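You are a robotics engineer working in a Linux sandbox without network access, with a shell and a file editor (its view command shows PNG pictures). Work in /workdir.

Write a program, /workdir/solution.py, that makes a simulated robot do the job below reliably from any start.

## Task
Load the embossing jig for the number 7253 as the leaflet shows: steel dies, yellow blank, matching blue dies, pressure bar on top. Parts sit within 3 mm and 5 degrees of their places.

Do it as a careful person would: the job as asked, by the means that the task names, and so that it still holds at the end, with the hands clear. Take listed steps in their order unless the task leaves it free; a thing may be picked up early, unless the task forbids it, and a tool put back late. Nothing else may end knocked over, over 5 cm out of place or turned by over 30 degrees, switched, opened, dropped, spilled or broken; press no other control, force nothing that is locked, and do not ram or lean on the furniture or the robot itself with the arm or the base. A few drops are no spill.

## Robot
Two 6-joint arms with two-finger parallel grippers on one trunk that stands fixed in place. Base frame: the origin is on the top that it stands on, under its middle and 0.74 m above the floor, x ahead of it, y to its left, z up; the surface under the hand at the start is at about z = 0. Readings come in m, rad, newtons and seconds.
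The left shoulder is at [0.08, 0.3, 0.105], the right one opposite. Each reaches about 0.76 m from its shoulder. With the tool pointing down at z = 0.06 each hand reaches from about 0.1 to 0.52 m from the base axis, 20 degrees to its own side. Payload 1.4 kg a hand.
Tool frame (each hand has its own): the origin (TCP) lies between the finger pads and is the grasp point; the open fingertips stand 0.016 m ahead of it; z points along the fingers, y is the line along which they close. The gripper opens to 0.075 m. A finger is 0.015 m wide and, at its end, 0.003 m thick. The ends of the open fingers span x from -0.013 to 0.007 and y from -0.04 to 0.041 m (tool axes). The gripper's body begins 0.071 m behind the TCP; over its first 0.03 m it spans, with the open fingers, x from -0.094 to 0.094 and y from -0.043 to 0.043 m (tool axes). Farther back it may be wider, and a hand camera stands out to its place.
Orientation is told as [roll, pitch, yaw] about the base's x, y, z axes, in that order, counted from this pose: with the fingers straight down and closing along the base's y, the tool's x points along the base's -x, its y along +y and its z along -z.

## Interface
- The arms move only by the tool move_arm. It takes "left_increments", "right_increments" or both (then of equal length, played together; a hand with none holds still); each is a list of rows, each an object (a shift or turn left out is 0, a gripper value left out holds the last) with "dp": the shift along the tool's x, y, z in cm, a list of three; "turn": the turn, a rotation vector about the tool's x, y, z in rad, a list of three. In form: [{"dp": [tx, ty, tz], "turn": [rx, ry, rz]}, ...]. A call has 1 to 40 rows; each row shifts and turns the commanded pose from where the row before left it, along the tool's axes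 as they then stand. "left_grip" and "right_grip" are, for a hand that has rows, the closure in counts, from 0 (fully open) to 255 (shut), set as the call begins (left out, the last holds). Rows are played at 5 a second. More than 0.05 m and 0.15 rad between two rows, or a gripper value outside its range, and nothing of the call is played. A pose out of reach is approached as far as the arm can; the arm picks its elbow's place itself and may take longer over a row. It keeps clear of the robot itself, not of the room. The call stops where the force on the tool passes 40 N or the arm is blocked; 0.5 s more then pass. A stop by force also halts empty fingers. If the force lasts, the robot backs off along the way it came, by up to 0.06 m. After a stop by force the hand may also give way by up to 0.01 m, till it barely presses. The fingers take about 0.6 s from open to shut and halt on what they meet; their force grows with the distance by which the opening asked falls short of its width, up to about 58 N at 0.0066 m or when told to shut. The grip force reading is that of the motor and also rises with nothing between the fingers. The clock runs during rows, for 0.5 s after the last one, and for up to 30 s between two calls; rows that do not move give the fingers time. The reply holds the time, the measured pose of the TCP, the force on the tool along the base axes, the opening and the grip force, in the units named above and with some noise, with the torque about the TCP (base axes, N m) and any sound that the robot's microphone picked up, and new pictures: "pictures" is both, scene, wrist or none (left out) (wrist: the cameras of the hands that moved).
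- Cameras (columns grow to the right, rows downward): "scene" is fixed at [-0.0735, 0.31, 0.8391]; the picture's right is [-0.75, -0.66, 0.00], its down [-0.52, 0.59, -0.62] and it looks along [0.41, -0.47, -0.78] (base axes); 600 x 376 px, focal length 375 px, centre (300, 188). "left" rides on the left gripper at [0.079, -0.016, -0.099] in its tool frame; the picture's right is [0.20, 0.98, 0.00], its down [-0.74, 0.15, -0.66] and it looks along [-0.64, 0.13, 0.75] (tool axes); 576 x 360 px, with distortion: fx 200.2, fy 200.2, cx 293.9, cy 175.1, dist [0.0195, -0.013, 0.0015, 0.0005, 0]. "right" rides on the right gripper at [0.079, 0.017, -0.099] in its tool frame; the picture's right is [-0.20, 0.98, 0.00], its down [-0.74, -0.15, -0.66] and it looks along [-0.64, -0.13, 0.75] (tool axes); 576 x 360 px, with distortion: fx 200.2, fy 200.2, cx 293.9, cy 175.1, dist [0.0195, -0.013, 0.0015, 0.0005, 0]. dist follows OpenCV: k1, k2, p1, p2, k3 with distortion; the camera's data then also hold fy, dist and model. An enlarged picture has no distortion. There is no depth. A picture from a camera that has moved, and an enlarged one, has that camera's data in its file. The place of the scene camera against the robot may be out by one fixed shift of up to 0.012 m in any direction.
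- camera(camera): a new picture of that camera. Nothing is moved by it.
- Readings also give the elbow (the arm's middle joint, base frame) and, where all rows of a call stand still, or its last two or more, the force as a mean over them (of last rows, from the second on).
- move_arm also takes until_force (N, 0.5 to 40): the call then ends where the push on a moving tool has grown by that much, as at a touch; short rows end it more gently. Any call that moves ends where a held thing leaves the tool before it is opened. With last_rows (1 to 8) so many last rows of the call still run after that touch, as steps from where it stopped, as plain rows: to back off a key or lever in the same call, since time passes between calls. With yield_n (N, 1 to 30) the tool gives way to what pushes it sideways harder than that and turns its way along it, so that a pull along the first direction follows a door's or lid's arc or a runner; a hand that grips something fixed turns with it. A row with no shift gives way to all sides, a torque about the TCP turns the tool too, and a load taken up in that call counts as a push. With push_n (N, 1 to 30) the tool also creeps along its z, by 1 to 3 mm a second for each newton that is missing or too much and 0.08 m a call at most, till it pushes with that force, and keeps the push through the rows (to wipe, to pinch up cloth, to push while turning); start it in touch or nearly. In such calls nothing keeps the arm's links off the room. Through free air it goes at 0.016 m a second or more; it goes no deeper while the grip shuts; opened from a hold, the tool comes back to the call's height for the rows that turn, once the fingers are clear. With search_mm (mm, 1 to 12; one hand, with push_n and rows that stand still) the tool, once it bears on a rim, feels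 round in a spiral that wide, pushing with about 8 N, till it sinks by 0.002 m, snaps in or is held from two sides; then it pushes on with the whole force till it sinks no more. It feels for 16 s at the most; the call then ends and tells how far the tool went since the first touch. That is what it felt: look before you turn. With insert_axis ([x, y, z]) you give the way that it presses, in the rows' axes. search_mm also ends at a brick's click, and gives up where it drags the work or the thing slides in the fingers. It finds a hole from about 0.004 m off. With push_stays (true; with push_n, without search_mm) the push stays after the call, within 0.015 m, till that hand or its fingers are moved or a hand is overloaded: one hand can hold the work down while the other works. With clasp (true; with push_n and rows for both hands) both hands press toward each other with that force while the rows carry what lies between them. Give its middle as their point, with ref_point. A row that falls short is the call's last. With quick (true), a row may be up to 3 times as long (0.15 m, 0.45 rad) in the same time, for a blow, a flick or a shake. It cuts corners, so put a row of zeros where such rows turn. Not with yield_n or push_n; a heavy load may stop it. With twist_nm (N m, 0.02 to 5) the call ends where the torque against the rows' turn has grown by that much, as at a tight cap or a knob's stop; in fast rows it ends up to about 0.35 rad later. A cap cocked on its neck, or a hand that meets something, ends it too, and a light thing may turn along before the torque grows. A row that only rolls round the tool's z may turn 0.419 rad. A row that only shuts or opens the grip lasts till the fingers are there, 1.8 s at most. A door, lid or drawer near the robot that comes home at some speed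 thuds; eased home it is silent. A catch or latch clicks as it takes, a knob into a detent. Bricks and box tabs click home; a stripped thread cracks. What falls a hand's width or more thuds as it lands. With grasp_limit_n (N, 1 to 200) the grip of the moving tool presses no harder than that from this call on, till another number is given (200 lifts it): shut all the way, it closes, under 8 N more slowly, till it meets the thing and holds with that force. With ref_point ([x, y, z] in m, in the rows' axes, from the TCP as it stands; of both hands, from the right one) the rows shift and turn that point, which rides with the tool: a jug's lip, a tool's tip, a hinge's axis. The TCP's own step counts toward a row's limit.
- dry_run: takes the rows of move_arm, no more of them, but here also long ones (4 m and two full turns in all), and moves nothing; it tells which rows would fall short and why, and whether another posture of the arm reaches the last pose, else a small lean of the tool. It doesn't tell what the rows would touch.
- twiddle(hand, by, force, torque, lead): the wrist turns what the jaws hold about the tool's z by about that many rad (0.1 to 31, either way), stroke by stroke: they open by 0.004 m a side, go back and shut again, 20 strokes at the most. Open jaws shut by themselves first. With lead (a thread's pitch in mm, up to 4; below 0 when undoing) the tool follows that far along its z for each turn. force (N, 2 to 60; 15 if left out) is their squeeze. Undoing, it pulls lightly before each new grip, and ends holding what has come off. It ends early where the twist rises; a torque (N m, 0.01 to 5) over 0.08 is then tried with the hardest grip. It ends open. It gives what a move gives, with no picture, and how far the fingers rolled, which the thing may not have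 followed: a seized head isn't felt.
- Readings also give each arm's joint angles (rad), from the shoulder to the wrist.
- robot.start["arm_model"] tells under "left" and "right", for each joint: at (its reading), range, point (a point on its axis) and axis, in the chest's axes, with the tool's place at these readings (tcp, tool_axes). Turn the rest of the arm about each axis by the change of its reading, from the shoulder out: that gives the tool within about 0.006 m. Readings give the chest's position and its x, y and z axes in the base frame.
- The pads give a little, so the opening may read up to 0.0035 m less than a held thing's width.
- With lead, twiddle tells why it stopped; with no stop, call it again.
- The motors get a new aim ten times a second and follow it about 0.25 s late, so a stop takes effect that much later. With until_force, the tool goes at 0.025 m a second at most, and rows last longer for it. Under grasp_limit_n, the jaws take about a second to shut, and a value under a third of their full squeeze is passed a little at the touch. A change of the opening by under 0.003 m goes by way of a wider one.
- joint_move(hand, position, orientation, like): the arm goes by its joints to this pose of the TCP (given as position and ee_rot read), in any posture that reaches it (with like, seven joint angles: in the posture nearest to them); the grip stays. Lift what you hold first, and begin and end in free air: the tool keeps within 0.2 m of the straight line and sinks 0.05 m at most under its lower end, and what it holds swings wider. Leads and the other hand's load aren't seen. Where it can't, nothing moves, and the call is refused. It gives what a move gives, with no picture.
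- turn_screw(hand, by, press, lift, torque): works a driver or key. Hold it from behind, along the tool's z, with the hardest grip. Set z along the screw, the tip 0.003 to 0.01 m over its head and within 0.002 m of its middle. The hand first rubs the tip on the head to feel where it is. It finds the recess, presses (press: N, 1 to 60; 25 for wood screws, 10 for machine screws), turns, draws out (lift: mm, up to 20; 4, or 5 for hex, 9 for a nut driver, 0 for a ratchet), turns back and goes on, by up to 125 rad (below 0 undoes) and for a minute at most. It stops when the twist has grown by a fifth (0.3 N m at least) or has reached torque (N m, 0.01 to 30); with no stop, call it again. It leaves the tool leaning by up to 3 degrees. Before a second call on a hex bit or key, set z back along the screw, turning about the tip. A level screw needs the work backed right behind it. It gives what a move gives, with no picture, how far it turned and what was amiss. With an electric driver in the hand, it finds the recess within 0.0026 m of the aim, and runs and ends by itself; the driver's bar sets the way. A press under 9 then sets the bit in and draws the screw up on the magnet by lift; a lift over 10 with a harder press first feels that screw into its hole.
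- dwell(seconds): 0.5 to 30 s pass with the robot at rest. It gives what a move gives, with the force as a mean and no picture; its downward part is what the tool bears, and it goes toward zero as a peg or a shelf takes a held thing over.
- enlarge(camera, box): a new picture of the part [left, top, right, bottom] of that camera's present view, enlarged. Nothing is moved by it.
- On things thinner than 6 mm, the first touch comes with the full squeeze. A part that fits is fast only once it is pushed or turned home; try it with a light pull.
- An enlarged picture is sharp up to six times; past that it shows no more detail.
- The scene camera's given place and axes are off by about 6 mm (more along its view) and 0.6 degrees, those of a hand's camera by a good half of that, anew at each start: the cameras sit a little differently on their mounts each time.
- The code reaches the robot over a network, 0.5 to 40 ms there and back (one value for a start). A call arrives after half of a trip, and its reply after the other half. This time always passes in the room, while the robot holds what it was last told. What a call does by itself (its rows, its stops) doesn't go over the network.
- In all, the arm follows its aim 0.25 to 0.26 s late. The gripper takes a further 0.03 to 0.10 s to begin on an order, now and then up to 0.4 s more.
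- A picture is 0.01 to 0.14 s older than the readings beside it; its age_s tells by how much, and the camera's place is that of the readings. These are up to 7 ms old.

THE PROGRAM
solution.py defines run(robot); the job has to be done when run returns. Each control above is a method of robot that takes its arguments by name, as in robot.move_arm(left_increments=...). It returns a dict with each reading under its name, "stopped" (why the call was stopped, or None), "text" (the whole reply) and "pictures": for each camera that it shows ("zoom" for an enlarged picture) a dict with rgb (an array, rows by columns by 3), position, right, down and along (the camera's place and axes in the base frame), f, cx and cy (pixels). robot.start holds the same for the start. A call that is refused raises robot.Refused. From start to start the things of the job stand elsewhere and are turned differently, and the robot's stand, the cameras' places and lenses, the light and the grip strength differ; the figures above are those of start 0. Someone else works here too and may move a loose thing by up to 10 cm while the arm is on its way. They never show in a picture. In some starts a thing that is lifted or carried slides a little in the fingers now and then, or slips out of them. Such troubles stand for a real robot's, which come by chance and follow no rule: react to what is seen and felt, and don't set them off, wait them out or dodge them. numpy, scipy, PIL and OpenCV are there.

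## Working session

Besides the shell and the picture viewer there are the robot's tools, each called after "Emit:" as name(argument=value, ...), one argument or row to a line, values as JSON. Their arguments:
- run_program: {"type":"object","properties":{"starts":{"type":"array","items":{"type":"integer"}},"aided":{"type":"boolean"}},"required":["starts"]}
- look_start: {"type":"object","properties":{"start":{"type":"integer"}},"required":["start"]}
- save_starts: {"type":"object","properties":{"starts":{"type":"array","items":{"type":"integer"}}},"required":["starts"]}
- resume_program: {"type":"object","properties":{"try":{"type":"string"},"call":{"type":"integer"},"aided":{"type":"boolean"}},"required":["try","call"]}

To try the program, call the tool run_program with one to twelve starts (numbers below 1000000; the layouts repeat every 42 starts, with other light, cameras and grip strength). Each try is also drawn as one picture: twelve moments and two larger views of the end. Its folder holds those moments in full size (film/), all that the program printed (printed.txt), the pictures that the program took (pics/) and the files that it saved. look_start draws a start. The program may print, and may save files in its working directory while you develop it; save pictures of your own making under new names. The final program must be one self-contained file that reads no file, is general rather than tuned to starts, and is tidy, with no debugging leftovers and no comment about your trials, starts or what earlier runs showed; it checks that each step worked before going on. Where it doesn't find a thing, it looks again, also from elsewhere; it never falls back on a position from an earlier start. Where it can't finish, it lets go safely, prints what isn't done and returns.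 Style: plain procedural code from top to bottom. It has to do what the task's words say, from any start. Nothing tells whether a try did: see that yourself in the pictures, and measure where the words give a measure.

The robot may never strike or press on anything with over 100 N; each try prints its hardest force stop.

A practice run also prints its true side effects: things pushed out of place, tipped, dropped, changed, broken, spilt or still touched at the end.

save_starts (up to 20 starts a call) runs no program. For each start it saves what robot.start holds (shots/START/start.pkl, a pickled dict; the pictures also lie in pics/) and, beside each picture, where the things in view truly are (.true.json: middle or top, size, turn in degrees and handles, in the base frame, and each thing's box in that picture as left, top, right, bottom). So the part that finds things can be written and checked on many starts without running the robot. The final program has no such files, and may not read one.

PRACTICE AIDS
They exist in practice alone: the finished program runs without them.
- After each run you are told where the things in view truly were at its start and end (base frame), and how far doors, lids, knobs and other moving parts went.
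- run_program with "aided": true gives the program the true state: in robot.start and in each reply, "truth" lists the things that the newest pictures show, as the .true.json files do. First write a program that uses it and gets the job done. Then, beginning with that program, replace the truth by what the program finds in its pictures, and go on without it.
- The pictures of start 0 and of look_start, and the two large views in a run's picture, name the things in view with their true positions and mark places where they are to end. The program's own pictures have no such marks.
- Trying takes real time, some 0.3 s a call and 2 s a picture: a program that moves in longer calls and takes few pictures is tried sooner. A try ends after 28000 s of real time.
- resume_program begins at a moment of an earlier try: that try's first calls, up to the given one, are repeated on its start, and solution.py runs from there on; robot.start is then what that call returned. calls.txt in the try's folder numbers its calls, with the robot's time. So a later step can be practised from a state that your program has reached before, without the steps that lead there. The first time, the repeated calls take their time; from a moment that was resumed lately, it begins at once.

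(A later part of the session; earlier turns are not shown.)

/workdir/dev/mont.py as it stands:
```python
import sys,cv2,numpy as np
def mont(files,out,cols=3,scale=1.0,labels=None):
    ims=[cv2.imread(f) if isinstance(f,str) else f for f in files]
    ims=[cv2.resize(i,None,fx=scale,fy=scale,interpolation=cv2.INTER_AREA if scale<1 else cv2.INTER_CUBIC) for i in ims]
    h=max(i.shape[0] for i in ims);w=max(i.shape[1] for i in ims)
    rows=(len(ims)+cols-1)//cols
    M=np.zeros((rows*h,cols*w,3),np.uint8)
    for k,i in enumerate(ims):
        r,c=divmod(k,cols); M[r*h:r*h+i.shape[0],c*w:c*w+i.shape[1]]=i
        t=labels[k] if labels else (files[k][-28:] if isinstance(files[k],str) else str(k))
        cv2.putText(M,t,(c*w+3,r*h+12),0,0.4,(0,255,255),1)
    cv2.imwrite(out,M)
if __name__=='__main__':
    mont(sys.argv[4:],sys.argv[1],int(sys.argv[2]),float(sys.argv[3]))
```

Emit:
run_program(
  starts=[42,44,47,51,48,49,50,52],
  aided=true,
)

```text
start 42: the program ran to its end; ended at 1031 s after 781 calls; force stops 0; side effects: none; picture: runs/036_start42/film.png
truly, at the start (base frame, m): embossing jig middle [0.249, -0.104, 0.036], turned -140.0 degrees; plate blank middle [0.518, 0.061, 0.019], turned -85.0 degrees; pressure bar middle [0.486, -0.231, 0.007], turned 119.0 degrees; steel die middle [0.383, 0.083, 0.008], turned -63.0 degrees; steel die middle [0.26, 0.234, 0.008], turned -21.0 degrees; steel die middle [0.173, 0.172, 0.008], turned 118.0 degrees; steel die middle [0.291, 0.092, 0.008], turned -133.0 degrees; nylon die middle [0.187, -0.326, 0.007], turned 47.0 degrees; nylon die middle [0.515, -0.419, 0.007], turned 105.0 degrees; nylon die middle [0.298, -0.462, 0.007], turned 147.0 degrees; nylon die middle [0.194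, -0.415, 0.007], turned 76.0 degrees; reflective tape roll middle [0.61, 0.33, 0.013], turned -180.0 degrees; wooden batten middle [0.518, 0.061, 0.009], turned -85.0 degrees; reflective tape roll middle [0.62, 0.45, 0.013], turned -180.0 degrees; printing screen middle [0.405, 0.59, 0.01], turned -87.0 degrees; reflective tape roll middle [0.71, 0.28, 0.013], turned 180.0 degrees
truly, at the end (base frame, m): embossing jig middle [0.249, -0.104, 0.036], turned -139.0 degrees; plate blank middle [0.249, -0.105, 0.037], turned 41.0 degrees; pressure bar middle [0.249, -0.104, 0.059], turned -139.0 degrees; steel die middle [0.306, -0.055, 0.029], turned -140.0 degrees; steel die middle [0.268, -0.088, 0.029], turned -140.0 degrees; steel die middle [0.23, -0.12, 0.029], turned -139.0 degrees; steel die middle [0.192, -0.153, 0.029], turned -139.0 degrees; nylon die middle [0.306, -0.055, 0.045], turned -139.0 degrees; nylon die middle [0.268, -0.088, 0.045], turned -139.0 degrees; nylon die middle [0.23, -0.12, 0.045], turned -139.0 degrees; nylon die middle [0.192, -0.153, 0.045], turned -139.0 degrees; printing screen middle [0.405, 0.59, 0.01], turned -87.0 degrees
[103] Test drop.
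[104] The steel 7 has slipped out of the fingers.
[158] The right arm was stopped: stopped in row 13 (right hand): the held thing left the tool; the commanded pose is now the measured one.
[159] The steel 7 has slipped out of the fingers.
[176] The steel 7 does not lie where it was seen.
[377] Test drop.
[378] The blank has slipped out of the fingers.
[386] The blank does not lie where it was seen.
[406] The blank does not lie where it was seen.
[415] The blank does not lie where it was seen.
[614] Test drop.
[615] The blue 5 has slipped out of the fingers.
[725] The right arm was stopped: stopped in row 12 (right hand): the held thing left the tool; the commanded pose is now the measured one.
[726] The bar has slipped out of the fingers.
[781] The jig is loaded.

start 44: the program ran to its end; ended at 1190 s after 922 calls; force stops 0; side effects: none; picture: runs/036_start44/film.png
truly, at the start (base frame, m): embossing jig middle [0.345, -0.03, 0.036], turned -90.0 degrees; plate blank middle [0.488, 0.168, 0.019], turned -99.0 degrees; pressure bar middle [0.506, -0.163, 0.007], turned 79.0 degrees; steel die middle [0.214, 0.048, 0.008], turned -68.0 degrees; steel die middle [0.294, 0.262, 0.008], turned 113.0 degrees; steel die middle [0.318, 0.177, 0.008], turned 118.0 degrees; steel die middle [0.174, 0.17, 0.008], turned 170.0 degrees; nylon die middle [0.121, -0.067, 0.007], turned -36.0 degrees; nylon die middle [0.257, -0.323, 0.007], turned 179.0 degrees; nylon die middle [0.293, -0.459, 0.007], turned 149.0 degrees; nylon die middle [0.214, -0.018, 0.007], turned 94.0 degrees; wooden batten middle [0.488, 0.168, 0.009], turned -99.0 degrees; reflective tape roll middle [0.61, 0.43, 0.013], turned -180.0 degrees; reflective tape roll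 middle [0.62, -0.46, 0.013], turned 180.0 degrees; reflective tape roll middle [0.71, 0.38, 0.013], turned 180.0 degrees; reflective tape roll middle [0.62, 0.55, 0.013], turned -180.0 degrees
truly, at the end (base frame, m): embossing jig middle [0.345, -0.03, 0.036], turned -90.0 degrees; plate blank middle [0.418, 0.005, 0.001], turned -90.0 degrees; pressure bar middle [0.506, -0.163, 0.007], turned 79.0 degrees; steel die middle [0.345, 0.045, 0.029], turned -90.0 degrees; steel die middle [0.345, -0.005, 0.029], turned -90.0 degrees; steel die middle [0.345, -0.055, 0.029], turned -90.0 degrees; steel die middle [0.345, -0.105, 0.029], turned -90.0 degrees; nylon die middle [0.121, -0.067, 0.007], turned -36.0 degrees; nylon die middle [0.257, -0.323, 0.007], turned 179.0 degrees; nylon die middle [0.293, -0.459, 0.007], turned 149.0 degrees; printing screen middle [0.405, 0.69, 0.01], turned -87.0 degrees
[148] Test drop.
[149] The steel 2 has slipped out of the fingers.
[417] Test drop.
[418] The blank has slipped out of the fingers.
[427] The blank has been moved.
[461] The fingers have not got down beside the blank.
[488] The fingers have not got down beside the blank.
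[520] The fingers have not got down beside the blank.
[550] The fingers have not got down beside the blank.
[583] The fingers have not got down beside the blank.
[618] The fingers have not got down beside the blank.
[649] The fingers have not got down beside the blank.
[683] The fingers have not got down beside the blank.
[690] The right arm has no clear way.
[717] The fingers have not got down beside the blank.
[752] The fingers have not got down beside the blank.
[785] The fingers have not got down beside the blank.
[818] The fingers have not got down beside the blank.
[849] The fingers have not got down beside the blank.
[884] The fingers have not got down beside the blank.
[919] The fingers have not got down beside the blank.
[922] Not done: blank, blue 7, blue 2, blue 5, blue 3, bar.

start 47: the program ran to its end; ended at 955 s after 737 calls; force stops 0; side effects: none; picture: runs/036_start47/film.png
truly, at the start (base frame, m): embossing jig middle [0.345, -0.03, 0.036], turned -90.0 degrees; plate blank middle [0.475, 0.113, 0.019], turned -69.0 degrees; pressure bar middle [0.497, -0.144, 0.007], turned -113.0 degrees; steel die middle [0.437, 0.304, 0.008], turned -175.0 degrees; steel die middle [0.34, 0.182, 0.008], turned 144.0 degrees; steel die middle [0.233, 0.022, 0.008], turned 77.0 degrees; steel die middle [0.233, 0.326, 0.008], turned 17.0 degrees; nylon die middle [0.229, -0.054, 0.007], turned -77.0 degrees; nylon die middle [0.4, -0.382, 0.007], turned -38.0 degrees; nylon die middle [0.299, -0.418, 0.007], turned -81.0 degrees; nylon die middle [0.25, -0.158, 0.007], turned 4.0 degrees; wooden batten middle [0.475, 0.113, 0.009], turned -69.0 degrees; reflective tape roll middle [0.61, 0.43, 0.013], turned -180.0 degrees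; reflective tape roll middle [0.62, -0.46, 0.013], turned 180.0 degrees; reflective tape roll middle [0.71, 0.38, 0.013], turned 180.0 degrees; reflective tape roll middle [0.62, 0.55, 0.013], turned -180.0 degrees
truly, at the end (base frame, m): embossing jig middle [0.346, -0.032, 0.036], turned -91.0 degrees; plate blank middle [0.346, -0.031, 0.037], turned -91.0 degrees; pressure bar middle [0.347, -0.031, 0.059], turned -90.0 degrees; steel die middle [0.347, 0.043, 0.029], turned -90.0 degrees; steel die middle [0.346, -0.006, 0.029], turned -91.0 degrees; steel die middle [0.346, -0.057, 0.029], turned -91.0 degrees; steel die middle [0.346, -0.107, 0.029], turned -90.0 degrees; nylon die middle [0.347, 0.043, 0.045], turned -90.0 degrees; nylon die middle [0.346, -0.007, 0.045], turned -90.0 degrees; nylon die middle [0.346, -0.057, 0.045], turned -91.0 degrees; nylon die middle [0.346, -0.107, 0.045], turned -91.0 degrees; printing screen middle [0.405, 0.69, 0.01], turned -87.0 degrees
[86] The steel 7 does not lie where it was seen.
[250] The left arm was stopped: stopped in row 18 (left hand): the held thing left the tool; the commanded pose is now the measured one.
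[251] The steel 3 has slipped out of the fingers.
[260] The steel 3 does not lie where it was seen.
[270] The steel 3 does not lie where it was seen.
[344] Test drop.
[345] The blank has slipped out of the fingers.
[379] Test drop.
[380] The blue 7 has slipped out of the fingers.
[540] Test drop.
[541] The blue 3 has slipped out of the fingers.
[610] Test drop.
[611] The bar has slipped out of the fingers.
[621] No hand can take the bar where it lies.
[737] The jig is loaded.

start 51: the program ran to its end; ended at 994 s after 818 calls; force stops 0; side effects: none; picture: runs/036_start51/film.png
truly, at the start (base frame, m): embossing jig middle [0.345, -0.03, 0.036], turned -90.0 degrees; plate blank middle [0.494, 0.117, 0.019], turned -96.0 degrees; pressure bar middle [0.479, -0.361, 0.007], turned -77.0 degrees; steel die middle [0.325, 0.209, 0.008], turned 27.0 degrees; steel die middle [0.318, 0.291, 0.008], turned -103.0 degrees; steel die middle [0.455, 0.298, 0.008], turned 61.0 degrees; steel die middle [0.158, 0.039, 0.008], turned -91.0 degrees; nylon die middle [0.18, -0.433, 0.007], turned -36.0 degrees; nylon die middle [0.225, -0.043, 0.007], turned 70.0 degrees; nylon die middle [0.367, -0.325, 0.007], turned 138.0 degrees; nylon die middle [0.244, -0.272, 0.007], turned -127.0 degrees; wooden batten middle [0.494, 0.117, 0.009], turned -96.0 degrees; reflective tape roll middle [0.61, 0.43, 0.013], turned -180.0 degrees; reflective tape roll middle [0.62, -0.46, 0.013], turned 180.0 degrees; reflective tape roll middle [0.71, 0.38, 0.013], turned 180.0 degrees; reflective tape roll middle [0.62, 0.55, 0.013], turned -180.0 degrees
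truly, at the end (base frame, m): embossing jig middle [0.345, -0.03, 0.036], turned -90.0 degrees; plate blank middle [0.345, -0.029, 0.037], turned -90.0 degrees; pressure bar middle [0.345, -0.03, 0.059], turned 90.0 degrees; steel die middle [0.345, 0.045, 0.029], turned -90.0 degrees; steel die middle [0.345, -0.005, 0.029], turned -90.0 degrees; steel die middle [0.345, -0.055, 0.029], turned -90.0 degrees; steel die middle [0.345, -0.105, 0.029], turned -90.0 degrees; nylon die middle [0.345, 0.045, 0.045], turned -90.0 degrees; nylon die middle [0.345, -0.005, 0.045], turned -90.0 degrees; nylon die middle [0.345, -0.055, 0.045], turned -90.0 degrees; nylon die middle [0.345, -0.105, 0.045], turned -90.0 degrees; printing screen middle [0.405, 0.69, 0.01], turned -87.0 degrees
[162] Test drop.
[163] The steel 2 has slipped out of the fingers.
[364] Test drop.
[365] The blank has slipped out of the fingers.
[626] Test drop.
[627] The blue 3 has slipped out of the fingers.
[729] Test drop.
[730] The bar has slipped out of the fingers.
[818] The jig is loaded.

start 48: the program ran to its end; ended at 1138 s after 845 calls; force stops 0; side effects: none; picture: runs/036_start48/film.png
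truly, at the start (base frame, m): embossing jig middle [0.271, -0.083, 0.036], turned 154.0 degrees; plate blank middle [0.487, 0.033, 0.019], turned -92.0 degrees; pressure bar middle [0.512, -0.273, 0.007], turned -85.0 degrees; steel die middle [0.152, 0.178, 0.008], turned 163.0 degrees; steel die middle [0.347, 0.089, 0.008], turned -175.0 degrees; steel die middle [0.141, 0.089, 0.008], turned 46.0 degrees; steel die middle [0.298, 0.28, 0.008], turned 104.0 degrees; nylon die middle [0.204, -0.464, 0.007], turned 49.0 degrees; nylon die middle [0.349, -0.34, 0.007], turned -156.0 degrees; nylon die middle [0.421, -0.477, 0.007], turned -93.0 degrees; nylon die middle [0.259, -0.358, 0.007], turned 101.0 degrees; reflective tape roll middle [0.61, 0.33, 0.013], turned -180.0 degrees; reflective tape roll middle [0.62, 0.45, 0.013], turned -180.0 degrees; wooden batten middle [0.487, 0.033, 0.009], turned -92.0 degrees; printing screen middle [0.405, 0.59, 0.01], turned -87.0 degrees; embossing leaflet middle [0.674, -0.108, 0.133], turned -92.0 degrees
truly, at the end (base frame, m): embossing jig middle [0.271, -0.083, 0.036], turned 154.0 degrees; plate blank middle [0.386, -0.06, 0.001], turned -33.0 degrees; pressure bar middle [0.512, -0.273, 0.007], turned -85.0 degrees; steel die middle [0.339, -0.116, 0.029], turned 154.0 degrees; steel die middle [0.294, -0.094, 0.029], turned 153.0 degrees; steel die middle [0.249, -0.072, 0.029], turned 154.0 degrees; steel die middle [0.204, -0.05, 0.029], turned 154.0 degrees; nylon die middle [0.204, -0.464, 0.007], turned 49.0 degrees; nylon die middle [0.349, -0.34, 0.007], turned -156.0 degrees; nylon die middle [0.421, -0.477, 0.007], turned -93.0 degrees; nylon die middle [0.259, -0.358, 0.007], turned 101.0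 degrees; printing screen middle [0.405, 0.59, 0.01], turned -87.0 degrees
ured one.
[408] The blank has slipped out of the fingers.
[433] The left arm was stopped: stopped in row 7 (left hand): the held thing left the tool; the commanded pose is now the measured one.
[434] The blank has slipped out of the fingers.
[463] The right arm was stopped: stopped in row 7 (right hand): the held thing left the tool; the commanded pose is now the measured one.
[464] The blank has slipped out of the fingers.
[491] The left arm was stopped: stopped in row 7 (left hand): the held thing left the tool; the commanded pose is now the measured one.
[492] The blank has slipped out of the fingers.
[518] The right arm was stopped: stopped in row 6 (right hand): the held thing left the tool; the commanded pose is now the measured one.
[519] The blank has slipped out of the fingers.
[540] The right arm was stopped: stopped in row 7 (right hand): the held thing left the tool; the commanded pose is now the measured one.
[541] The blank has slipped out of the fingers.
[568] The left arm was stopped: stopped in row 6 (left hand): the held thing left the tool; the commanded pose is now the measured one.
[569] The blank has slipped out of the fingers.
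[595] The right arm was stopped: stopped in row 6 (right hand): the held thing left the tool; the commanded pose is now the measured one.
[596] The blank has slipped out of the fingers.
[625] The left arm was stopped: stopped in row 7 (left hand): the held thing left the tool; the commanded pose is now the measured one.
[626] The blank has slipped out of the fingers.
[651] The right arm was stopped: stopped in row 6 (right hand): the held thing left the tool; the commanded pose is now the measured one.
[652] The blank has slipped out of the fingers.
[681] The left arm was stopped: stopped in row 6 (left hand): the held thing left the tool; the commanded pose is now the measured one.
[682] The blank has slipped out of the fingers.
[711] The right arm was stopped: stopped in row 7 (right hand): the held thing left the tool; the commanded pose is now the measured one.
[712] The blank has slipped out of the fingers.
[740] The left arm was stopped: stopped in row 6 (left hand): the held thing left the tool; the commanded pose is now the measured one.
[741] The blank has slipped out of the fingers.
[777] The fingers have not got down beside the blank.
[806] The fingers have not got down beside the blank.
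[842] The fingers have not got down beside the blank.
[845] Not done: blank, blue 7, blue 2, blue 5, blue 3, bar.

start 49: the program ran to its end; ended at 1134 s after 939 calls; force stops 0; side effects: none; picture: runs/036_start49/film.png
truly, at the start (base frame, m): embossing jig middle [0.239, -0.156, 0.036], turned -88.0 degrees; plate blank middle [0.463, 0.089, 0.019], turned -79.0 degrees; pressure bar middle [0.474, -0.305, 0.007], turned 111.0 degrees; steel die middle [0.369, -0.056, 0.008], turned -95.0 degrees; steel die middle [0.276, 0.293, 0.008], turned 9.0 degrees; steel die middle [0.363, -0.26, 0.008], turned -131.0 degrees; steel die middle [0.544, 0.015, 0.008], turned -12.0 degrees; nylon die middle [0.423, -0.517, 0.007], turned -110.0 degrees; nylon die middle [0.314, -0.378, 0.007], turned -161.0 degrees; nylon die middle [0.354, -0.123, 0.007], turned -78.0 degrees; nylon die middle [0.222, -0.409, 0.007], turned -28.0 degrees; reflective tape roll middle [0.61, 0.33, 0.013], turned -180.0 degrees; wooden batten middle [0.463, 0.089, 0.009], turned -79.0 degrees; reflective tape roll middle [0.62, 0.45, 0.013], turned -180.0 degrees; printing screen middle [0.405, 0.59, 0.01], turned -87.0 degrees; embossing leaflet middle [0.679, -0.13, 0.133], turned -90.0 degrees
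truly, at the end (base frame, m): embossing jig middle [0.239, -0.156, 0.036], turned -88.0 degrees; plate blank middle [0.239, -0.155, 0.037], turned -89.0 degrees; pressure bar middle [0.239, -0.156, 0.059], turned -88.0 degrees; steel die middle [0.236, -0.081, 0.029], turned -88.0 degrees; steel die middle [0.238, -0.131, 0.029], turned -88.0 degrees; steel die middle [0.24, -0.181, 0.029], turned -88.0 degrees; steel die middle [0.242, -0.231, 0.029], turned -88.0 degrees; nylon die middle [0.236, -0.081, 0.045], turned -88.0 degrees; nylon die middle [0.238, -0.131, 0.045], turned -88.0 degrees; nylon die middle [0.239, -0.181, 0.045], turned -88.0 degrees; nylon die middle [0.241, -0.231, 0.045], turned -88.0 degrees; printing screen middle [0.405, 0.59, 0.01], turned -87.0 degrees
[104] Test drop.
[105] The steel 7 has slipped out of the fingers.
[143] The steel 7 does not lie where it was seen.
[167] The left arm was stopped: stopped in row 3 (left hand): the held thing left the tool; the commanded pose is now the measured one.
[168] The steel 7 has slipped out of the fingers.
[289] The right arm was stopped: stopped in row 8 (right hand): the held thing left the tool; the commanded pose is now the measured one.
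[290] The steel 5 has slipped out of the fingers.
[445] Test drop.
[446] The blank has slipped out of the fingers.
[532] Test drop.
[533] The blue 7 has slipped out of the fingers.
[741] The blue 3 has slipped out of the fingers.
[810] Test drop.
[811] The bar has slipped out of the fingers.
[824] The bar does not lie where it was seen.
[835] The bar does not lie where it was seen.
[849] The bar does not lie where it was seen.
[860] No hand can take the bar where it lies.
[939] The jig is loaded.

start 50: the program ran to its end; ended at 981 s after 775 calls; force stops 0; side effects: none; picture: runs/036_start50/film.png
truly, at the start (base frame, m): embossing jig middle [0.345, -0.13, 0.036], turned -90.0 degrees; plate blank middle [0.469, 0.04, 0.019], turned -77.0 degrees; pressure bar middle [0.265, -0.529, 0.007], turned 26.0 degrees; steel die middle [0.494, 0.26, 0.008], turned -67.0 degrees; steel die middle [0.149, 0.044, 0.008], turned 83.0 degrees; steel die middle [0.314, 0.127, 0.008], turned 125.0 degrees; steel die middle [0.484, -0.09, 0.008], turned -104.0 degrees; nylon die middle [0.4, -0.325, 0.007], turned -118.0 degrees; nylon die middle [0.239, -0.408, 0.007], turned 96.0 degrees; nylon die middle [0.219, -0.197, 0.007], turned 87.0 degrees; nylon die middle [0.453, -0.416, 0.007], turned 147.0 degrees; reflective tape roll middle [0.61, 0.33, 0.013], turned -180.0 degrees; wooden batten middle [0.469, 0.04, 0.009], turned -77.0 degrees; reflective tape roll middle [0.62, 0.45, 0.013], turned -180.0 degrees; printing screen middle [0.405, 0.59, 0.01], turned -87.0 degrees; embossing leaflet middle [0.64, -0.077, 0.133], turned -89.0 degrees
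truly, at the end (base frame, m): embossing jig middle [0.345, -0.13, 0.036], turned -90.0 degrees; plate blank middle [0.345, -0.129, 0.037], turned -90.0 degrees; pressure bar middle [0.345, -0.13, 0.059], turned 90.0 degrees; steel die middle [0.345, -0.055, 0.029], turned -90.0 degrees; steel die middle [0.345, -0.105, 0.029], turned -90.0 degrees; steel die middle [0.345, -0.155, 0.029], turned -90.0 degrees; steel die middle [0.345, -0.205, 0.029], turned -90.0 degrees; nylon die middle [0.345, -0.055, 0.045], turned -90.0 degrees; nylon die middle [0.345, -0.105, 0.045], turned -90.0 degrees; nylon die middle [0.345, -0.155, 0.045], turned -90.0 degrees; nylon die middle [0.345, -0.205, 0.045], turned -90.0 degrees; printing screen middle [0.405, 0.59, 0.01], turned -87.0 degrees
[218] Test drop.
[219] The steel 5 has slipped out of the fingers.
[370] Test drop.
[371] The blank has slipped out of the fingers.
[401] Test drop.
[402] The blue 7 has slipped out of the fingers.
[651] Test drop.
[652] The bar has slipped out of the fingers.
[668] The bar has been moved.
[671] The bar has been moved.
[697] The fingers have missed the bar.
[701] The bar does not lie where it was seen.
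[775] The jig is loaded.

start 52: the program ran to its end; ended at 894 s after 782 calls; force stops 0; side effects: none; picture: runs/036_start52/film.png
truly, at the start (base frame, m): embossing jig middle [0.301, 0.243, 0.036], turned 73.0 degrees; plate blank middle [0.539, 0.086, 0.019], turned -132.0 degrees; pressure bar middle [0.261, -0.113, 0.007], turned 41.0 degrees; steel die middle [0.492, 0.393, 0.008], turned 133.0 degrees; steel die middle [0.529, 0.228, 0.008], turned -59.0 degrees; steel die middle [0.356, 0.497, 0.008], turned 120.0 degrees; steel die middle [0.688, 0.311, 0.008], turned 76.0 degrees; nylon die middle [0.408, 0.088, 0.007], turned 47.0 degrees; nylon die middle [0.135, 0.09, 0.007], turned 60.0 degrees; nylon die middle [0.119, -0.14, 0.007], turned 104.0 degrees; nylon die middle [0.214, 0.006, 0.007], turned 107.0 degrees; reflective tape roll middle [0.255, -0.339, 0.013], turned 135.0 degrees; reflective tape roll middle [0.361, -0.375, 0.013], turned 135.0 degrees; reflective tape roll middle [0.449, -0.315, 0.013], turned 135.0 degrees; reflective tape roll middle [0.269, -0.453, 0.013], turned 135.0 degrees; reflective tape roll middle [0.17, -0.41, 0.013], turned 135.0 degrees
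truly, at the end (base frame, m): embossing jig middle [0.301, 0.243, 0.036], turned 73.0 degrees; plate blank middle [0.301, 0.243, 0.037], turned 73.0 degrees; pressure bar middle [0.301, 0.243, 0.059], turned -107.0 degrees; steel die middle [0.279, 0.171, 0.029], turned 73.0 degrees; steel die middle [0.293, 0.218, 0.029], turned 73.0 degrees; steel die middle [0.308, 0.267, 0.029], turned 73.0 degrees; steel die middle [0.322, 0.314, 0.029], turned 73.0 degrees; nylon die middle [0.279, 0.171, 0.045], turned 73.0 degrees; nylon die middle [0.293, 0.219, 0.045], turned 73.0 degrees; nylon die middle [0.308, 0.266, 0.045], turned 73.0 degrees; nylon die middle [0.322, 0.315, 0.045], turned 73.0 degrees; reflective tape roll middle [0.17, -0.41, 0.013], turned 135.0 degrees; reflective tape roll middle [0.269, -0.453, 0.013], turned 135.0 degrees; reflective tape roll middle [0.255, -0.339, 0.013], turned 135.0 degrees; reflective tape roll middle [0.361, -0.375, 0.013], turned 135.0 degrees; reflective tape roll middle [0.449, -0.315, 0.013], turned 135.0 degrees
[345] Test drop.
[346] The blank has slipped out of the fingers.
[421] Test drop.
[422] The blue 7 has slipped out of the fingers.
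[556] The left arm has no clear way.
[558] The left arm has no clear way.
[559] The left arm has no clear way.
[564] Test drop.
[565] The blue 5 has slipped out of the fingers.
[673] Test drop.
[674] The bar has slipped out of the fingers.
[685] The left arm has no clear way.
[782] The jig is loaded.
```

```bash
cd /workdir/runs; sed -n '/LOAD blank/,$p' 036_start44/dbg.txt | cut -c1-220 | head -70
```

```text
[391  486] === LOAD blank call 391
[394  491] GRASP blank left cost 0.4 span 45 z-axis [  0.   17.4 -98.5] at [481.1 169.   18. ] r[-0. -0.] y170.6
[396  497]  sight [488.9 168.7  15.6] r[-0. -0.] y170.4 TRUE[488 168 z18 y-99 t0] tool [  6.2 -87.6  85.6] q0.96
[398  500]  sight [489.4 168.1  15.8] r[-0. -0.] y170.6 TRUE[488 168 z18 y-99 t0] tool [  2.  -55.6  46. ] q1.00
[402  502]  sight [489.8 168.5  16.4] r[-0. -0.] y170.5 TRUE[488 168 z18 y-99 t0] tool [  1.2 -52.5  27.3] q0.99
[407  506]  sight [489.8 169.8  15.8] r[-0. -0.] y170.6 TRUE[488 168 z18 y-99 t0] tool [ -0.6 -52.3  12.7] q0.99
[409  507]  sight [489.7 169.1  15.5] r[-0. -0.] y170.5 TRUE[488 168 z18 y-99 t0] tool [ -0.7 -52.4  12.7] q0.99
[411  509]  sight [490.  170.   15.7] r[-0. -0.] y170.6 TRUE[488 168 z18 y-99 t0] tool [  0.3 -52.4  10.6] q0.99
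[414  514]  held [-50.   -0.   19.4] n [-17.  -1. -98.] True w43.9
[416  518] DROP blank [347.3 -29.5  91.1] r[-0.1  0.6] y179.7
[417  520] !! Test drop.
[418  520] !! The blank has slipped out of the fingers.
[421  527]  NEAR left blank [424.5   1.3   6.3] r[ 0.9 14.9] y0.4 tilt 15 TRUE[418 5 z0 y-90 t180] q0.48
[422  529]  anchor left  [-1.  -1.2  3.3] [-0.  -0.3  0.  -0.1 -0.   0. ] travel
[425  535] GRASP blank right cost 1.5 span 45 z-axis [  0.   34.2 -94. ] at [424.5   1.3   6.3] r[ 0.9 14.9] y0.4
[427  541]  sight [419.6  11.9  -9.8] r[ 0. -0.] y0.2 TRUE[418 5 z0 y-90 t180] tool [  -2.3 -116.9  103.7] q0.66
[427  541] !! The blank has been moved.
[431  548] GRASP blank left cost 7.4 span 45 z-axis [ -0.  -17.4 -98.5] at [419.6  11.9  -9.8] r[ 0. -0.] y0.2
[433  554]  sight [422.    3.9   0.1] r[ 0. -0.] y-0.8 TRUE[418 5 z0 y-90 t180] tool [-4.9 94.5 76. ] q1.00
[435  556]  sight [421.4   3.   -0.1] r[ 0. -0.] y-0.9 TRUE[418 5 z0 y-90 t180] tool [ 2.2 54.7 49.1] q1.00
[440  560]  sight [421.2   2.8  -0. ] r[ 0. -0.] y-0.9 TRUE[418 5 z0 y-90 t180] tool [ 0.6 53.2 34.2] q1.00
[444  564]  anchor left  [ -3.6   0.8 -29.3] [-0.1  1.8  1.8 -2.5  0.1  0.1] lower
[446  567]  sight [421.3   2.8  -0.8] r[ 0. -0.] y-0.8 TRUE[418 5 z0 y-90 t180] tool [ 0.4 53.3 34.6] q1.00
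[450  572]  anchor left  [ -4.7   1.9 -36.4] [-0.   2.7  2.  -2.7 -0.1 -0.1] lower
[453  575]  sight [420.9   2.5  -1.5] r[ 0. -0.] y-0.9 TRUE[418 5 z0 y-90 t180] tool [ 0.3 53.4 34.7] q1.00
[454  577]  anchor left  [ -3.5   1.4 -35.4] [ 0.   2.3  2.  -2.8 -0.  -0. ] lower
[459  583]  anchor left  [ -4.8   1.5 -39.3] [-0.1  3.1  1.8 -2.7 -0.1  0. ] lower
[461  585]  sight [421.3   2.8  -1. ] r[ 0. -0.] y-0.8 TRUE[418 5 z0 y-90 t180] tool [ 0.2 53.5 34.7] q1.00
[461  585] !! The fingers have not got down beside the blank.
[463  588] GRASP blank left cost 0.0 span 45 z-axis [   0.    0. -100.] at [421.3   2.8  -1. ] r[ 0. -0.] y-0.8
[465  590]  sight [420.5   3.8   0.2] r[ 0. -0.] y-1.1 TRUE[418 5 z0 y-90 t180] tool [ 1.7 67.9 80.2] q0.99
[467  592]  sight [421.2   2.8   1. ] r[ 0. -0.] y-0.9 TRUE[418 5 z0 y-90 t180] tool [-1.9 53.5 45.1] q0.99
[470  594]  sight [421.    2.6   1.2] r[ 0. -0.] y-1.0 TRUE[418 5 z0 y-90 t180] tool [-0.1 51.5 33.2] q0.99
[475  599]  sight [421.1   3.1  -1.5] r[ 0. -0.] y-1.0 TRUE[418 5 z0 y-90 t180] tool [-0.2 51.5 33.9] q0.99
[476  600]  anchor left  [ -2.1   0.1 -33.1] [-0.1  2.1  1.9 -3.  -0.  -0.3] lower
[481  606]  sight [421.3   3.7  -2.1] r[ 0. -0.] y-0.8 TRUE[418 5 z0 y-90 t180] tool [-0.3 51.5 34.1] q1.00
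[482  607]  anchor left  [ -2.6   2.7 -44.4] [ 0.1  3.6  1.8 -3.1 -0.2 -0.2] lower
[486  612]  anchor left  [ -2.8   2.3 -30.9] [ 0.1  2.4  1.  -1.7 -0.3  0. ] lower
[488  615]  sight [422.1   4.2  -0.9] r[ 0. -0.] y-0.7 TRUE[418 5 z0 y-90 t180] tool [-0.3 51.5 33.8] q0.99
[488  615] !! The fingers have not got down beside the blank.
[492  622] GRASP blank right cost 7.0 span 45 z-axis [   0.    0. -100.] at [422.1   4.2  -0.9] r[ 0. -0.] y-0.7
[494  627]  sight [421.7   3.   -0.1] r[ 0. -0.] y-0.7 TRUE[418 5 z0 y-90 t180] tool [ -0.9 -67.2  89.3] q0.99
[496  629]  sight [419.8   4.8   1.2] r[ 0. -0.] y-0.6 TRUE[418 5 z0 y-90 t180] tool [  1.1 -56.4  51.4] q0.96
[501  632]  sight [420.    4.2   1.7] r[ 0. -0.] y-0.7 TRUE[418 5 z0 y-90 t180] tool [ -0.6 -51.7  32.6] q0.93
[505  637]  anchor right  [  0.6  -0.7 -27.5] [ 0.   1.9  1.1 -2.4  0.  -0.1] lower
[507  638]  sight [421.1   3.4  -0.2] r[ 0. -0.] y-0.8 TRUE[418 5 z0 y-90 t180] tool [ -0.9 -52.   33.6] q0.95
[510  642]  anchor right  [  0.2  -1.6 -28. ] [-0.1  2.4  0.6 -1.6  0.1  0.3] lower
[513  645]  sight [421.1   3.3  -0.1] r[ 0. -0.] y-0.9 TRUE[418 5 z0 y-90 t180] tool [ -0.7 -51.9  33. ] q0.96
[514  646]  anchor right  [ -0.3  -1.7 -33. ] [-0.1  2.   1.8 -2.8  0.   0.2] lower
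[518  651]  anchor right  [  0.3  -1.6 -28.7] [-0.1  1.6  1.7 -2.6  0.   0.2] lower
[520  653]  sight [420.4   3.3  -0.1] r[ 0. -0.] y-0.8 TRUE[418 5 z0 y-90 t180] tool [ -0.7 -52.   33.2] q0.93
[520  653] !! The fingers have not got down beside the blank.
[524  660] GRASP blank left cost 7.0 span 45 z-axis [   0.    0. -100.] at [420.4   3.3  -0.1] r[ 0. -0.] y-0.8
[526  665]  sight [421.6   4.8   0.1] r[ 0. -0.] y-0.9 TRUE[418 5 z0 y-90 t180] tool [-0.3 68.1 86.6] q0.88
[528  667]  sight [420.7   3.3   0.1] r[ 0. -0.] y-1.0 TRUE[418 5 z0 y-90 t180] tool [-0.6 57.1 47.8] q1.00
[532  669]  sight [420.9   2.8   0.2] r[ 0. -0.] y-0.9 TRUE[418 5 z0 y-90 t180] tool [ 0.8 51.4 33.4] q1.00
[536  674]  anchor left  [ -3.1   2.2 -27.9] [-0.1  1.5  2.  -2.4  0.2  0. ] lower
[538  676]  sight [421.    2.9  -0.8] r[ 0. -0.] y-0.9 TRUE[418 5 z0 y-90 t180] tool [ 0.4 51.6 33.6] q0.99
[542  682]  anchor left  [ -4.5   2.5 -38.6] [ 0.   3.1  1.8 -2.5 -0.1  0. ] lower
[544  684]  sight [421.6   3.8  -0.7] r[ 0. -0.] y-0.9 TRUE[418 5 z0 y-90 t180] tool [ 0.3 51.8 33.8] q1.00
[547  688]  anchor left  [ -3.4   1.5 -29.5] [-0.   2.5  0.9 -1.5 -0.1 -0. ] lower
[550  692]  sight [421.7   3.9  -1.2] r[ 0. -0.] y-0.8 TRUE[418 5 z0 y-90 t180] tool [ 0.4 51.7 33.8] q1.00
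[550  692] !! The fingers have not got down beside the blank.
[551  693]  anchor left  [ -2.7   2.3 -32.8] [ 0.   2.   1.8 -2.4 -0.1 -0.1] lift
[555  702] GRASP blank right cost 7.4 span 45 z-axis [  0.   17.4 -98.5] at [421.7   3.9  -1.2] r[ 0. -0.] y-0.8
[557  708]  sight [421.    2.6   0.8] r[ 0. -0.] y-0.8 TRUE[418 5 z0 y-90 t180] tool [  0.8 -83.1  81.4] q0.94
[559  710]  sight [419.9   4.7   0.8] r[ 0. -0.] y-0.6 TRUE[418 5 z0 y-90 t180] tool [  2.4 -56.4  50.8] q0.94
[564  714]  sight [419.5   4.5   0.9] r[ 0. -0.] y-0.6 TRUE[418 5 z0 y-90 t180] tool [ -0.7 -53.5  33.5] q0.97
[568  720]  anchor right  [  0.8   0.5 -28.4] [ 0.   1.8  1.5 -3.   0.1  0.1] lower
[570  722]  sight [420.5   3.7   0.1] r[ 0. -0.] y-0.8 TRUE[418 5 z0 y-90 t180] tool [ -1.  -53.9  34.2] q0.98
```

```bash
cd /workdir/runs; sed -n '/LOAD blank/,$p' 036_start48/dbg.txt | cut -c1-220 | head -70
```

```text
[333  387] === LOAD blank call 333
[334  387] GRASP blank left cost 0.4 span 45 z-axis [  0.   17.4 -98.5] at [486.2  35.9  18. ] r[0. 0.] y178.6
[336  391]  sight [488.2  35.4  15.3] r[0. 0.] y178.3 TRUE[487 33 z18 y-92 t0] tool [  9.6 -83.5  91.1] q0.95
[337  391]  anchor left  [ 2.4 -0.1 -4.5] [ 0.1  1.1 -1.7  1.1 -0.4 -0.4] travel
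[339  393]  sight [487.   34.8  15.5] r[0. 0.] y178.0 TRUE[487 33 z18 y-92 t0] tool [ -2.4 -53.7  48.2] q0.98
[343  395]  sight [487.4  32.8  15.9] r[0. 0.] y178.0 TRUE[487 33 z18 y-92 t0] tool [  0.4 -55.2  25.5] q1.00
[347  397]  sight [487.   32.8  14.9] r[0. 0.] y178.0 TRUE[487 33 z18 y-92 t0] tool [ -1.2 -52.3  13.6] q1.00
[349  399]  sight [487.3  32.9  15.4] r[0. 0.] y178.1 TRUE[487 33 z18 y-92 t0] tool [  1.2 -53.4   9. ] q1.00
[352  403]  held [-51.6   0.5  16.9] n [-17.   1. -99.] True w44.1
[354  405] DROP blank [386.7 -49.2  74.9] r[0.1 0.5] y-149.0
[355  407] !! Test drop.
[356  408] !! The blank has slipped out of the fingers.
[357  408]  anchor left  [-0.9  0.6  5.3] [-0.1 -0.1  0.2 -0.2 -0.  -0. ] lift
[361  415]  NEAR left blank [420.1 -25.9  -0.8] r[-0.1  0.5] y21.3 tilt 1 TRUE[420 -26 z0 y-69 t0] q0.99
[364  421] GRASP blank right cost 0.0 span 45 z-axis [   0.    0. -100.] at [420.1 -25.9  -0.8] r[-0.1  0.5] y21.3
[367  429]  sight [421.5 -25.5  -1. ] r[-0. -0.] y21.3 TRUE[420 -26 z0 y-69 t0] tool [-10.6  65.6  86. ] q1.00
[369  431]  sight [421.3 -25.6  -1.3] r[-0. -0.] y21.3 TRUE[420 -26 z0 y-69 t0] tool [ 0.9 51.5 50.5] q1.00
[374  434]  sight [421.4 -25.4  -1.4] r[-0. -0.] y21.4 TRUE[420 -26 z0 y-69 t0] tool [-0.1 51.3 33.3] q1.00
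[379  437]  sight [421.1 -25.2  -1.4] r[-0.  0.] y21.4 TRUE[420 -26 z0 y-69 t0] tool [ 1.8 52.3 16.2] q1.00
[382  441] MOVE stopped in row 7 (right hand): the held thing left the tool; the commanded pose is now the measured one ['stopped in row 7 (right hand): the held thing left the tool; the commanded pose is now the measure
[382  441] !! The right arm was stopped: stopped in row 7 (right hand): the held thing left the tool; the commanded pose is now the measured one.
[383  442] !! The blank has slipped out of the fingers.
[384  443]  anchor right  [ 0.4  0.2 13.1] [-0.1  0.   0.5 -0.5  0.1  0.1] lift
[388  450]  NEAR right blank [414.1 -28.9  -0.9] r[-0.2  1.3] y23.0 tilt 1 TRUE[414 -29 z0 y-67 t0] q0.94
[389  451] GRASP blank right cost 0.2 span 45 z-axis [  0.   17.4 -98.5] at [414.1 -28.9  -0.9] r[-0.2  1.3] y23.0
[391  453]  sight [415.  -29.3  -0.7] r[-0. -0.] y23.0 TRUE[414 -29 z0 y-67 t0] tool [-1.6 54.2 84.2] q0.99
[393  456]  sight [414.8 -29.2  -0.7] r[-0. -0.] y23.0 TRUE[414 -29 z0 y-67 t0] tool [-0.7 51.2 50.2] q0.99
[398  459]  sight [414.7 -29.5  -0.8] r[-0. -0.] y23.0 TRUE[414 -29 z0 y-67 t0] tool [ 1.7 50.7 38.1] q0.99
[404  463]  sight [414.1 -28.5  -1.1] r[-0. -0.] y23.1 TRUE[414 -29 z0 y-67 t0] tool [-0.1 48.8 16.1] q1.00
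[407  466] MOVE stopped in row 6 (right hand): the held thing left the tool; the commanded pose is now the measured one ['stopped in row 6 (right hand): the held thing left the tool; the commanded pose is now the measure
[407  466] !! The right arm was stopped: stopped in row 6 (right hand): the held thing left the tool; the commanded pose is now the measured one.
[408  467] !! The blank has slipped out of the fingers.
[409  468]  anchor right  [-0.1  1.2 17.7] [ 0.   0.5 -0.3 -0.   0.  -0.2] lift
[413  475]  NEAR right blank [408.  -29.8  -0.6] r[0.  0.9] y25.5 tilt 1 TRUE[408 -31 z0 y-65 t0] q0.95
[416  480] GRASP blank left cost 0.4 span 45 z-axis [ -0.  -17.4 -98.5] at [408.  -29.8  -0.6] r[0.  0.9] y25.5
[418  486]  sight [408.8 -30.2  -0.5] r[0. 0.] y25.5 TRUE[408 -31 z0 y-65 t0] tool [-4.  82.7 82.3] q0.93
[420  488]  sight [407.4 -31.9  -0.7] r[0. 0.] y25.2 TRUE[408 -31 z0 y-65 t0] tool [ 1.5 56.4 47.7] q0.93
[425  491]  sight [407.6 -31.6  -0.6] r[0. 0.] y25.2 TRUE[408 -31 z0 y-65 t0] tool [-1.  53.9 31.9] q0.93
[430  494]  sight [408.1 -31.   -0.6] r[0. 0.] y25.3 TRUE[408 -31 z0 y-65 t0] tool [-0.4 53.3 15.6] q0.93
[433  498] MOVE stopped in row 7 (left hand): the held thing left the tool; the commanded pose is now the measured one ['stopped in row 7 (left hand): the held thing left the tool; the commanded pose is now the measured 
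[433  498] !! The left arm was stopped: stopped in row 7 (left hand): the held thing left the tool; the commanded pose is now the measured one.
[434  499] !! The blank has slipped out of the fingers.
[435  499]  anchor left  [ 5.6  2.  21.1] [ 0.5 -0.  -1.1  0.4 -0.  -0.2] lift
[439  506]  NEAR left blank [404.6 -32.6   0.1] r[-0.2  0.3] y27.2 tilt 0 TRUE[404 -32 z0 y-63 t0] q0.94
[442  512] GRASP blank right cost 0.4 span 45 z-axis [ -0.  -17.4 -98.5] at [404.6 -32.6   0.1] r[-0.2  0.3] y27.2
[445  520]  sight [405.3 -32.7  -0. ] r[-0.  0.] y27.1 TRUE[404 -32 z0 y-63 t0] tool [-30.   78.4  84.8] q0.86
[447  522]  sight [405.3 -32.5  -0.6] r[-0.  0.] y27.2 TRUE[404 -32 z0 y-63 t0] tool [ 3.3 54.  52.9] q0.93
[453  525]  sight [404.9 -32.   -0.7] r[-0.  0.] y27.3 TRUE[404 -32 z0 y-63 t0] tool [-0.7 52.6 31.2] q0.92
[458  528]  sight [404.2 -31.5  -1.2] r[-0.  0.] y27.4 TRUE[404 -32 z0 y-63 t0] tool [ 1.8 53.4 17.3] q0.93
[460  530]  sight [403.9 -31.7  -1.2] r[-0.  0.] y27.3 TRUE[404 -32 z0 y-63 t0] tool [ 0.3 52.9 15.1] q0.92
[463  533] MOVE stopped in row 7 (right hand): the held thing left the tool; the commanded pose is now the measured one ['stopped in row 7 (right hand): the held thing left the tool; the commanded pose is now the measure
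[463  533] !! The right arm was stopped: stopped in row 7 (right hand): the held thing left the tool; the commanded pose is now the measured one.
[464  534] !! The blank has slipped out of the fingers.
[465  534]  anchor right  [ 0.7 -0.7 15.3] [-0.1  0.   0.1 -0.1 -0.3  0.1] lift
[469  542]  NEAR right blank [399.9 -35.4  -0. ] r[-0.2  0.5] y28.6 tilt 1 TRUE[399 -35 z0 y-62 t0] q0.90
[472  546] GRASP blank left cost 0.0 span 45 z-axis [   0.    0. -100.] at [399.9 -35.4  -0. ] r[-0.2  0.5] y28.6
[474  550]  sight [399.7 -34.4  -0.1] r[-0. -0.] y28.5 TRUE[399 -35 z0 y-62 t0] tool [-2.5 64.3 88.2] q0.92
[476  552]  sight [398.8 -35.8  -0.5] r[-0.  0.] y28.3 TRUE[399 -35 z0 y-62 t0] tool [ 0.  54.4 51.7] q0.91
[481  555]  sight [398.2 -36.5  -0.5] r[-0.  0.] y28.2 TRUE[399 -35 z0 y-62 t0] tool [ 0.1 53.5 33.8] q0.92
[486  558]  sight [398.6 -36.4  -0.3] r[-0.  0.] y28.3 TRUE[399 -35 z0 y-62 t0] tool [-0.6 51.5 18. ] q0.90
[488  559]  sight [398.2 -36.2  -0.4] r[-0.  0.] y28.3 TRUE[399 -35 z0 y-62 t0] tool [-0.8 52.1 15.4] q0.89
[491  563] MOVE stopped in row 7 (left hand): the held thing left the tool; the commanded pose is now the measured one ['stopped in row 7 (left hand): the held thing left the tool; the commanded pose is now the measured 
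[491  563] !! The left arm was stopped: stopped in row 7 (left hand): the held thing left the tool; the commanded pose is now the measured one.
[492  564] !! The blank has slipped out of the fingers.
[493  564]  anchor left  [ 3.3  1.8 16.3] [ 0.5  0.4 -0.6  0.  -0.1 -0.3] lift
[497  570]  NEAR left blank [394.8 -37.8   0.5] r[-0.1  0.7] y30.7 tilt 1 TRUE[395 -37 z0 y-59 t0] q0.91
[500  576] GRASP blank right cost 1.0 span 45 z-axis [  0.   34.2 -94. ] at [394.8 -37.8   0.5] r[-0.1  0.7] y30.7
[503  582]  sight [396.7 -38.2  -0.6] r[-0.  0.] y30.7 TRUE[395 -37 z0 y-59 t0] tool [ 2.4 48.4 87.4] q0.93
[505  584]  sight [396.3 -37.8  -0.3] r[-0. -0.] y30.8 TRUE[395 -37 z0 y-59 t0] tool [ 1.5 48.3 49.4] q0.96
[510  586]  sight [394.9 -36.2  -0.5] r[-0. -0.] y31.2 TRUE[395 -37 z0 y-59 t0] tool [ 1.3 46.4 34.1] q0.95
```

```bash
cd /workdir/runs; for s in 42 47 51 49 50 52; do echo "== $s"; sed -n '/DROP blank/,/SEATED blank/p' 036_start$s/dbg.txt | grep -v anchor | cut -c1-190 | grep -E "NEAR|GRASP|held|!!|aside|SEATED" ; done
```

```text
== 42
[377  514] !! Test drop.
[378  515] !! The blank has slipped out of the fingers.
[383  524]  NEAR left blank [320.4 -33.5  55.7] r[  5.3 -42. ] y14.6 tilt 48 TRUE[317 -33 z29 y-79 t48] q0.68
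[384  525] GRASP blank left cost 1.5 span 1 z-axis [-94.  -34.2   0. ] at [320.4 -33.5  55.7] r[  5.3 -42. ] y14.6
[386  531] !! The blank does not lie where it was seen.
[393  544]  NEAR right blank [ 205.4 -110.2   18. ] r[0. 0.] y130.6 tilt 0 TRUE[317 -33 z29 y-79 t48] q0.27
[396  549] GRASP blank left cost 0.2 span 45 z-axis [ -0.  -17.4 -98.5] at [ 205.4 -110.2   18. ] r[0. 0.] y130.6
[406  561] !! The blank does not lie where it was seen.
[410  570]  NEAR left blank [319.8 -36.5  56. ] r[  5.4 -41.9] y14.4 tilt 48 TRUE[317 -33 z29 y-79 t48] q0.40
[411  571] GRASP blank left cost 2.8 span 1 z-axis [-88.3 -46.9   0. ] at [319.8 -36.5  56. ] r[  5.4 -41.9] y14.4
[415  578] !! The blank does not lie where it was seen.
[419  589]  NEAR left blank [311.3 -29.   42.6] r[ -0.9 -23.8] y4.9 tilt 25 TRUE[312 -28 z30 y-86 t25] q0.83
[420  590] GRASP blank left cost 0.2 span 45 z-axis [  0.   17.4 -98.5] at [311.3 -29.   42.6] r[ -0.9 -23.8] y4.9
[439  606]  held [-52.8   1.4  -2. ] n [ 18.  -2. -98.] True w44.2
[474  647] SEATED blank [-0.6  0.6  0.7] r[ 0.3 -0.6] y0.1 q1.00 jig [ 249.7 -108.7    5.8] r[-0.5  0.2] y-139.9 TRUE[249 -104 z0 y-139 t0]
== 47
[344  446] !! Test drop.
[345  447] !! The blank has slipped out of the fingers.
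[350  453]  NEAR left blank [348.8 -31.8  38. ] r[ 0.  -0.3] y-0.8 tilt 0 TRUE[346 -31 z37 y-91 t0] q0.99
[353  459] GRASP blank right cost 1.5 span 45 z-axis [  0.   34.2 -94. ] at [348.8 -31.8  38. ] r[ 0.  -0.3] y-0.8
[357  466] SEATED blank [-0.2  0.2  0.5] r[ 0.1 -0.1] y-0.4 q0.99 jig [348.2 -29.9   5.8] r[0.7 0.1] y-90.1 TRUE[346 -32 z0 y-91 t0]
== 51
[364  423] !! Test drop.
[365  423] !! The blank has slipped out of the fingers.
[370  431]  NEAR left blank [453.3  -3.6  10.9] r[-1.1  5.4] y1.8 tilt 6 TRUE[454 -3 z0 y-88 t0] q0.50
[373  437] GRASP blank right cost 0.4 span 45 z-axis [  0.   17.4 -98.5] at [453.3  -3.6  10.9] r[-1.1  5.4] y1.8
[394  460]  held [-49.8  -0.3  22.1] n [-17.   1. -99.] True w44.0
[424  492] SEATED blank [0.4 0.6 0.6] r[ 0.1 -1. ] y-0.2 q0.99 jig [350.5 -29.8   5.4] r[0.2 0. ] y-90.2 TRUE[345 -30 z0 y-90 t0]
== 49
[445  575] !! Test drop.
[446  577] !! The blank has slipped out of the fingers.
[451  587]  NEAR left blank [419.9   1.1  -0.5] r[-0.2  0.1] y7.8 tilt 0 TRUE[419 -1 z0 y-82 t0] q1.00
[454  592] GRASP blank right cost 0.0 span 45 z-axis [   0.    0. -100.] at [419.9   1.1  -0.5] r[-0.2  0.1] y7.8
[474  611]  held [-51.2   0.6  12.7] n [  -0.   -0. -100.] True w43.9
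[509  645] SEATED blank [0.8 0.4 0.9] r[-0.1  0.5] y-0.3 q0.99 jig [ 241.5 -157.7    5.2] r[ 0.1 -0.3] y-88.0 TRUE[239 -156 z0 y-88 t0]
== 50
[370  475] !! Test drop.
[371  476] !! The blank has slipped out of the fingers.
[374  482]  NEAR left blank [ 349.  -130.    38.8] r[-0.7 -0.9] y179.3 tilt 1 TRUE[345 -129 z37 y-90 t0] q0.83
[378  490] GRASP blank right cost 0.0 span 45 z-axis [   0.    0. -100.] at [ 349.  -130.    38.8] r[-0.7 -0.9] y179.3
[382  498] SEATED blank [ 0.5 -0.1  1.9] r[0.3 0.1] y-0.5 q0.98 jig [ 347.7 -129.5    5. ] r[-0.2 -0.5] y-90.1 TRUE[345 -130 z0 y-90 t0]
== 52
[345  385] !! Test drop.
[346  386] !! The blank has slipped out of the fingers.
[350  390] GRASP blank left cost 0.0 span 45 z-axis [   0.    0. -100.] at [458.  147.7  18. ] r[0. 0.] y147.8
[366  404]  held [-51.    0.1  11.5] n [   0.   -0. -100.] True w43.9
[402  449] SEATED blank [1.  0.5 0.4] r[-0.  -0.2] y0.0 q0.99 jig [300.8 244.3   5.2] r[ 0.4 -0.2] y73.3 TRUE[301 243 z0 y73 t0]
```

```bash
cd /workdir/runs; cat ../dev/ld.py ../dev/show.py; grep -n "" 036_start48/calls.txt | sed -n 376,386p | cut -c1-400
```

```text
import pickle, cv2, numpy as np, sol
from sol import *
np.set_printoptions(precision=1, suppress=True, linewidth=170)
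def fmt(T): return '%s r%s y%.1f' % (1000 * T[:3, 3], np.degrees([-T[1, 2], T[0, 2]]), np.degrees(yaw_of(T)))
def load_log(path):
    L=pickle.load(open(path,'rb'))
    return {d['id']:d for k,d in L if k=='view'}, [d for k,d in L if k=='fit']
def view(d, pose_=None):
    rgb=cv2.imdecode(d['rgb'],1)
    v=make_view(dict(rgb=rgb,f=d['f'],cx=d['centre'][0],cy=d['centre'][1]), d['pose'] if pose_ is None else pose_, d['cast'].copy())
    v.clear=cv2.imdecode(d['clear'],0).astype(np.float32); v.id=d['id']
    return v
def draw(v,name=None,frame=None,riders={},scale=1,mask=True,screens={}):
    im=cv2.resize(v.rgb[...,::-1].astype(np.uint8),None,fx=scale,fy=scale,interpolation=cv2.INTER_CUBIC)
    if mask:
        c=cv2.findContours((cv2.resize(v.clear,None,fx=scale,fy=scale)<0.5).astype(np.uint8),cv2.RETR_LIST,cv2.CHAIN_APPROX_SIMPLE)[0]
        cv2.drawContours(im,c,-1,(255,0,255),1)
    if name:
        for piece,where in {name:frame,**{p:frame@s for p,s in riders.items()}}.items():
            for pts,t,n,col,rule in edges(piece,where,v.pose[:3,3],piece!=name):
                if not len(pts): continue
                for p in project(v,apply(where,pts)):
                    if abs(p).max()<1e4: cv2.circle(im,(int(p[0]*scale*16-8),int(p[1]*scale*16-8)),12,{'rim':(0,0,255),'foot':(0,255,255),'crease':(255,255,0),'hole':(0,255,0),'pin':(255,0,255)}[rule],-1,cv2.LINE_AA,4)
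    return im
def remask(v,d):
    v.clear=np.ones_like(v.clear); v.clear[:3], v.clear[-3:], v.clear[:, :3], v.clear[:, -3:] = 0, 0, 0, 0
    if 'tool' in d: cover_hand(v, v.pose@inverse(d['pose'])@d['tool'], d['width'])
    return v
from ld import *
from mont import mont
import sys
# show.py cols scale run:start:view[:name] ...
ims=[];lab=[];cache={}
for a in sys.argv[3:]:
    r,s,i,*n=a.split(':')
    if (r,s) not in cache: cache[r,s]=load_log(f'../runs/{r}_start{s}/log.pkl')
    V,F=cache[r,s]; i=int(i)
    while i not in V: i-=1
    fs=[f for f in F if i in f['views'] and (not n or f['name'].startswith(n[0]))]
    v=view(V[i]); sc=float(sys.argv[2])
    if fs:
        last=[f for f in fs if f['name']==fs[-1]['name'] and f['by']==fs[-1]['by']]
        f=max(last,key=lambda f:f['quality']) if last[-1]['by']!='identify' else last[-1]
        v.pose=f['poses'][f['views'].index(i)]
        ims.append(draw(v,f['name'],f['pose'],f['riders'],scale=sc)); lab.append(f"{r}:{s}:{i} {f['name']} q{f['quality']:.2f} {f['by']}")
    else: ims.append(draw(v,scale=sc)); lab.append(f'{r}:{s}:{i}')
mont(ims,'o1.png',int(sys.argv[1]),1,lab)
376:376 479.3 s move_arm
377:377 480.2 s move_arm
378:378 481.1 s move_arm
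379:379 481.1 s enlarge
380:380 482.9 s move_arm
381:381 485.4 s move_arm
382:382 487.2 s move_arm
383:383 489.0 s move_arm
384:384 489.7 s joint_move
385:385 492.4 s move_arm
386:386 492.4 s enlarge
```

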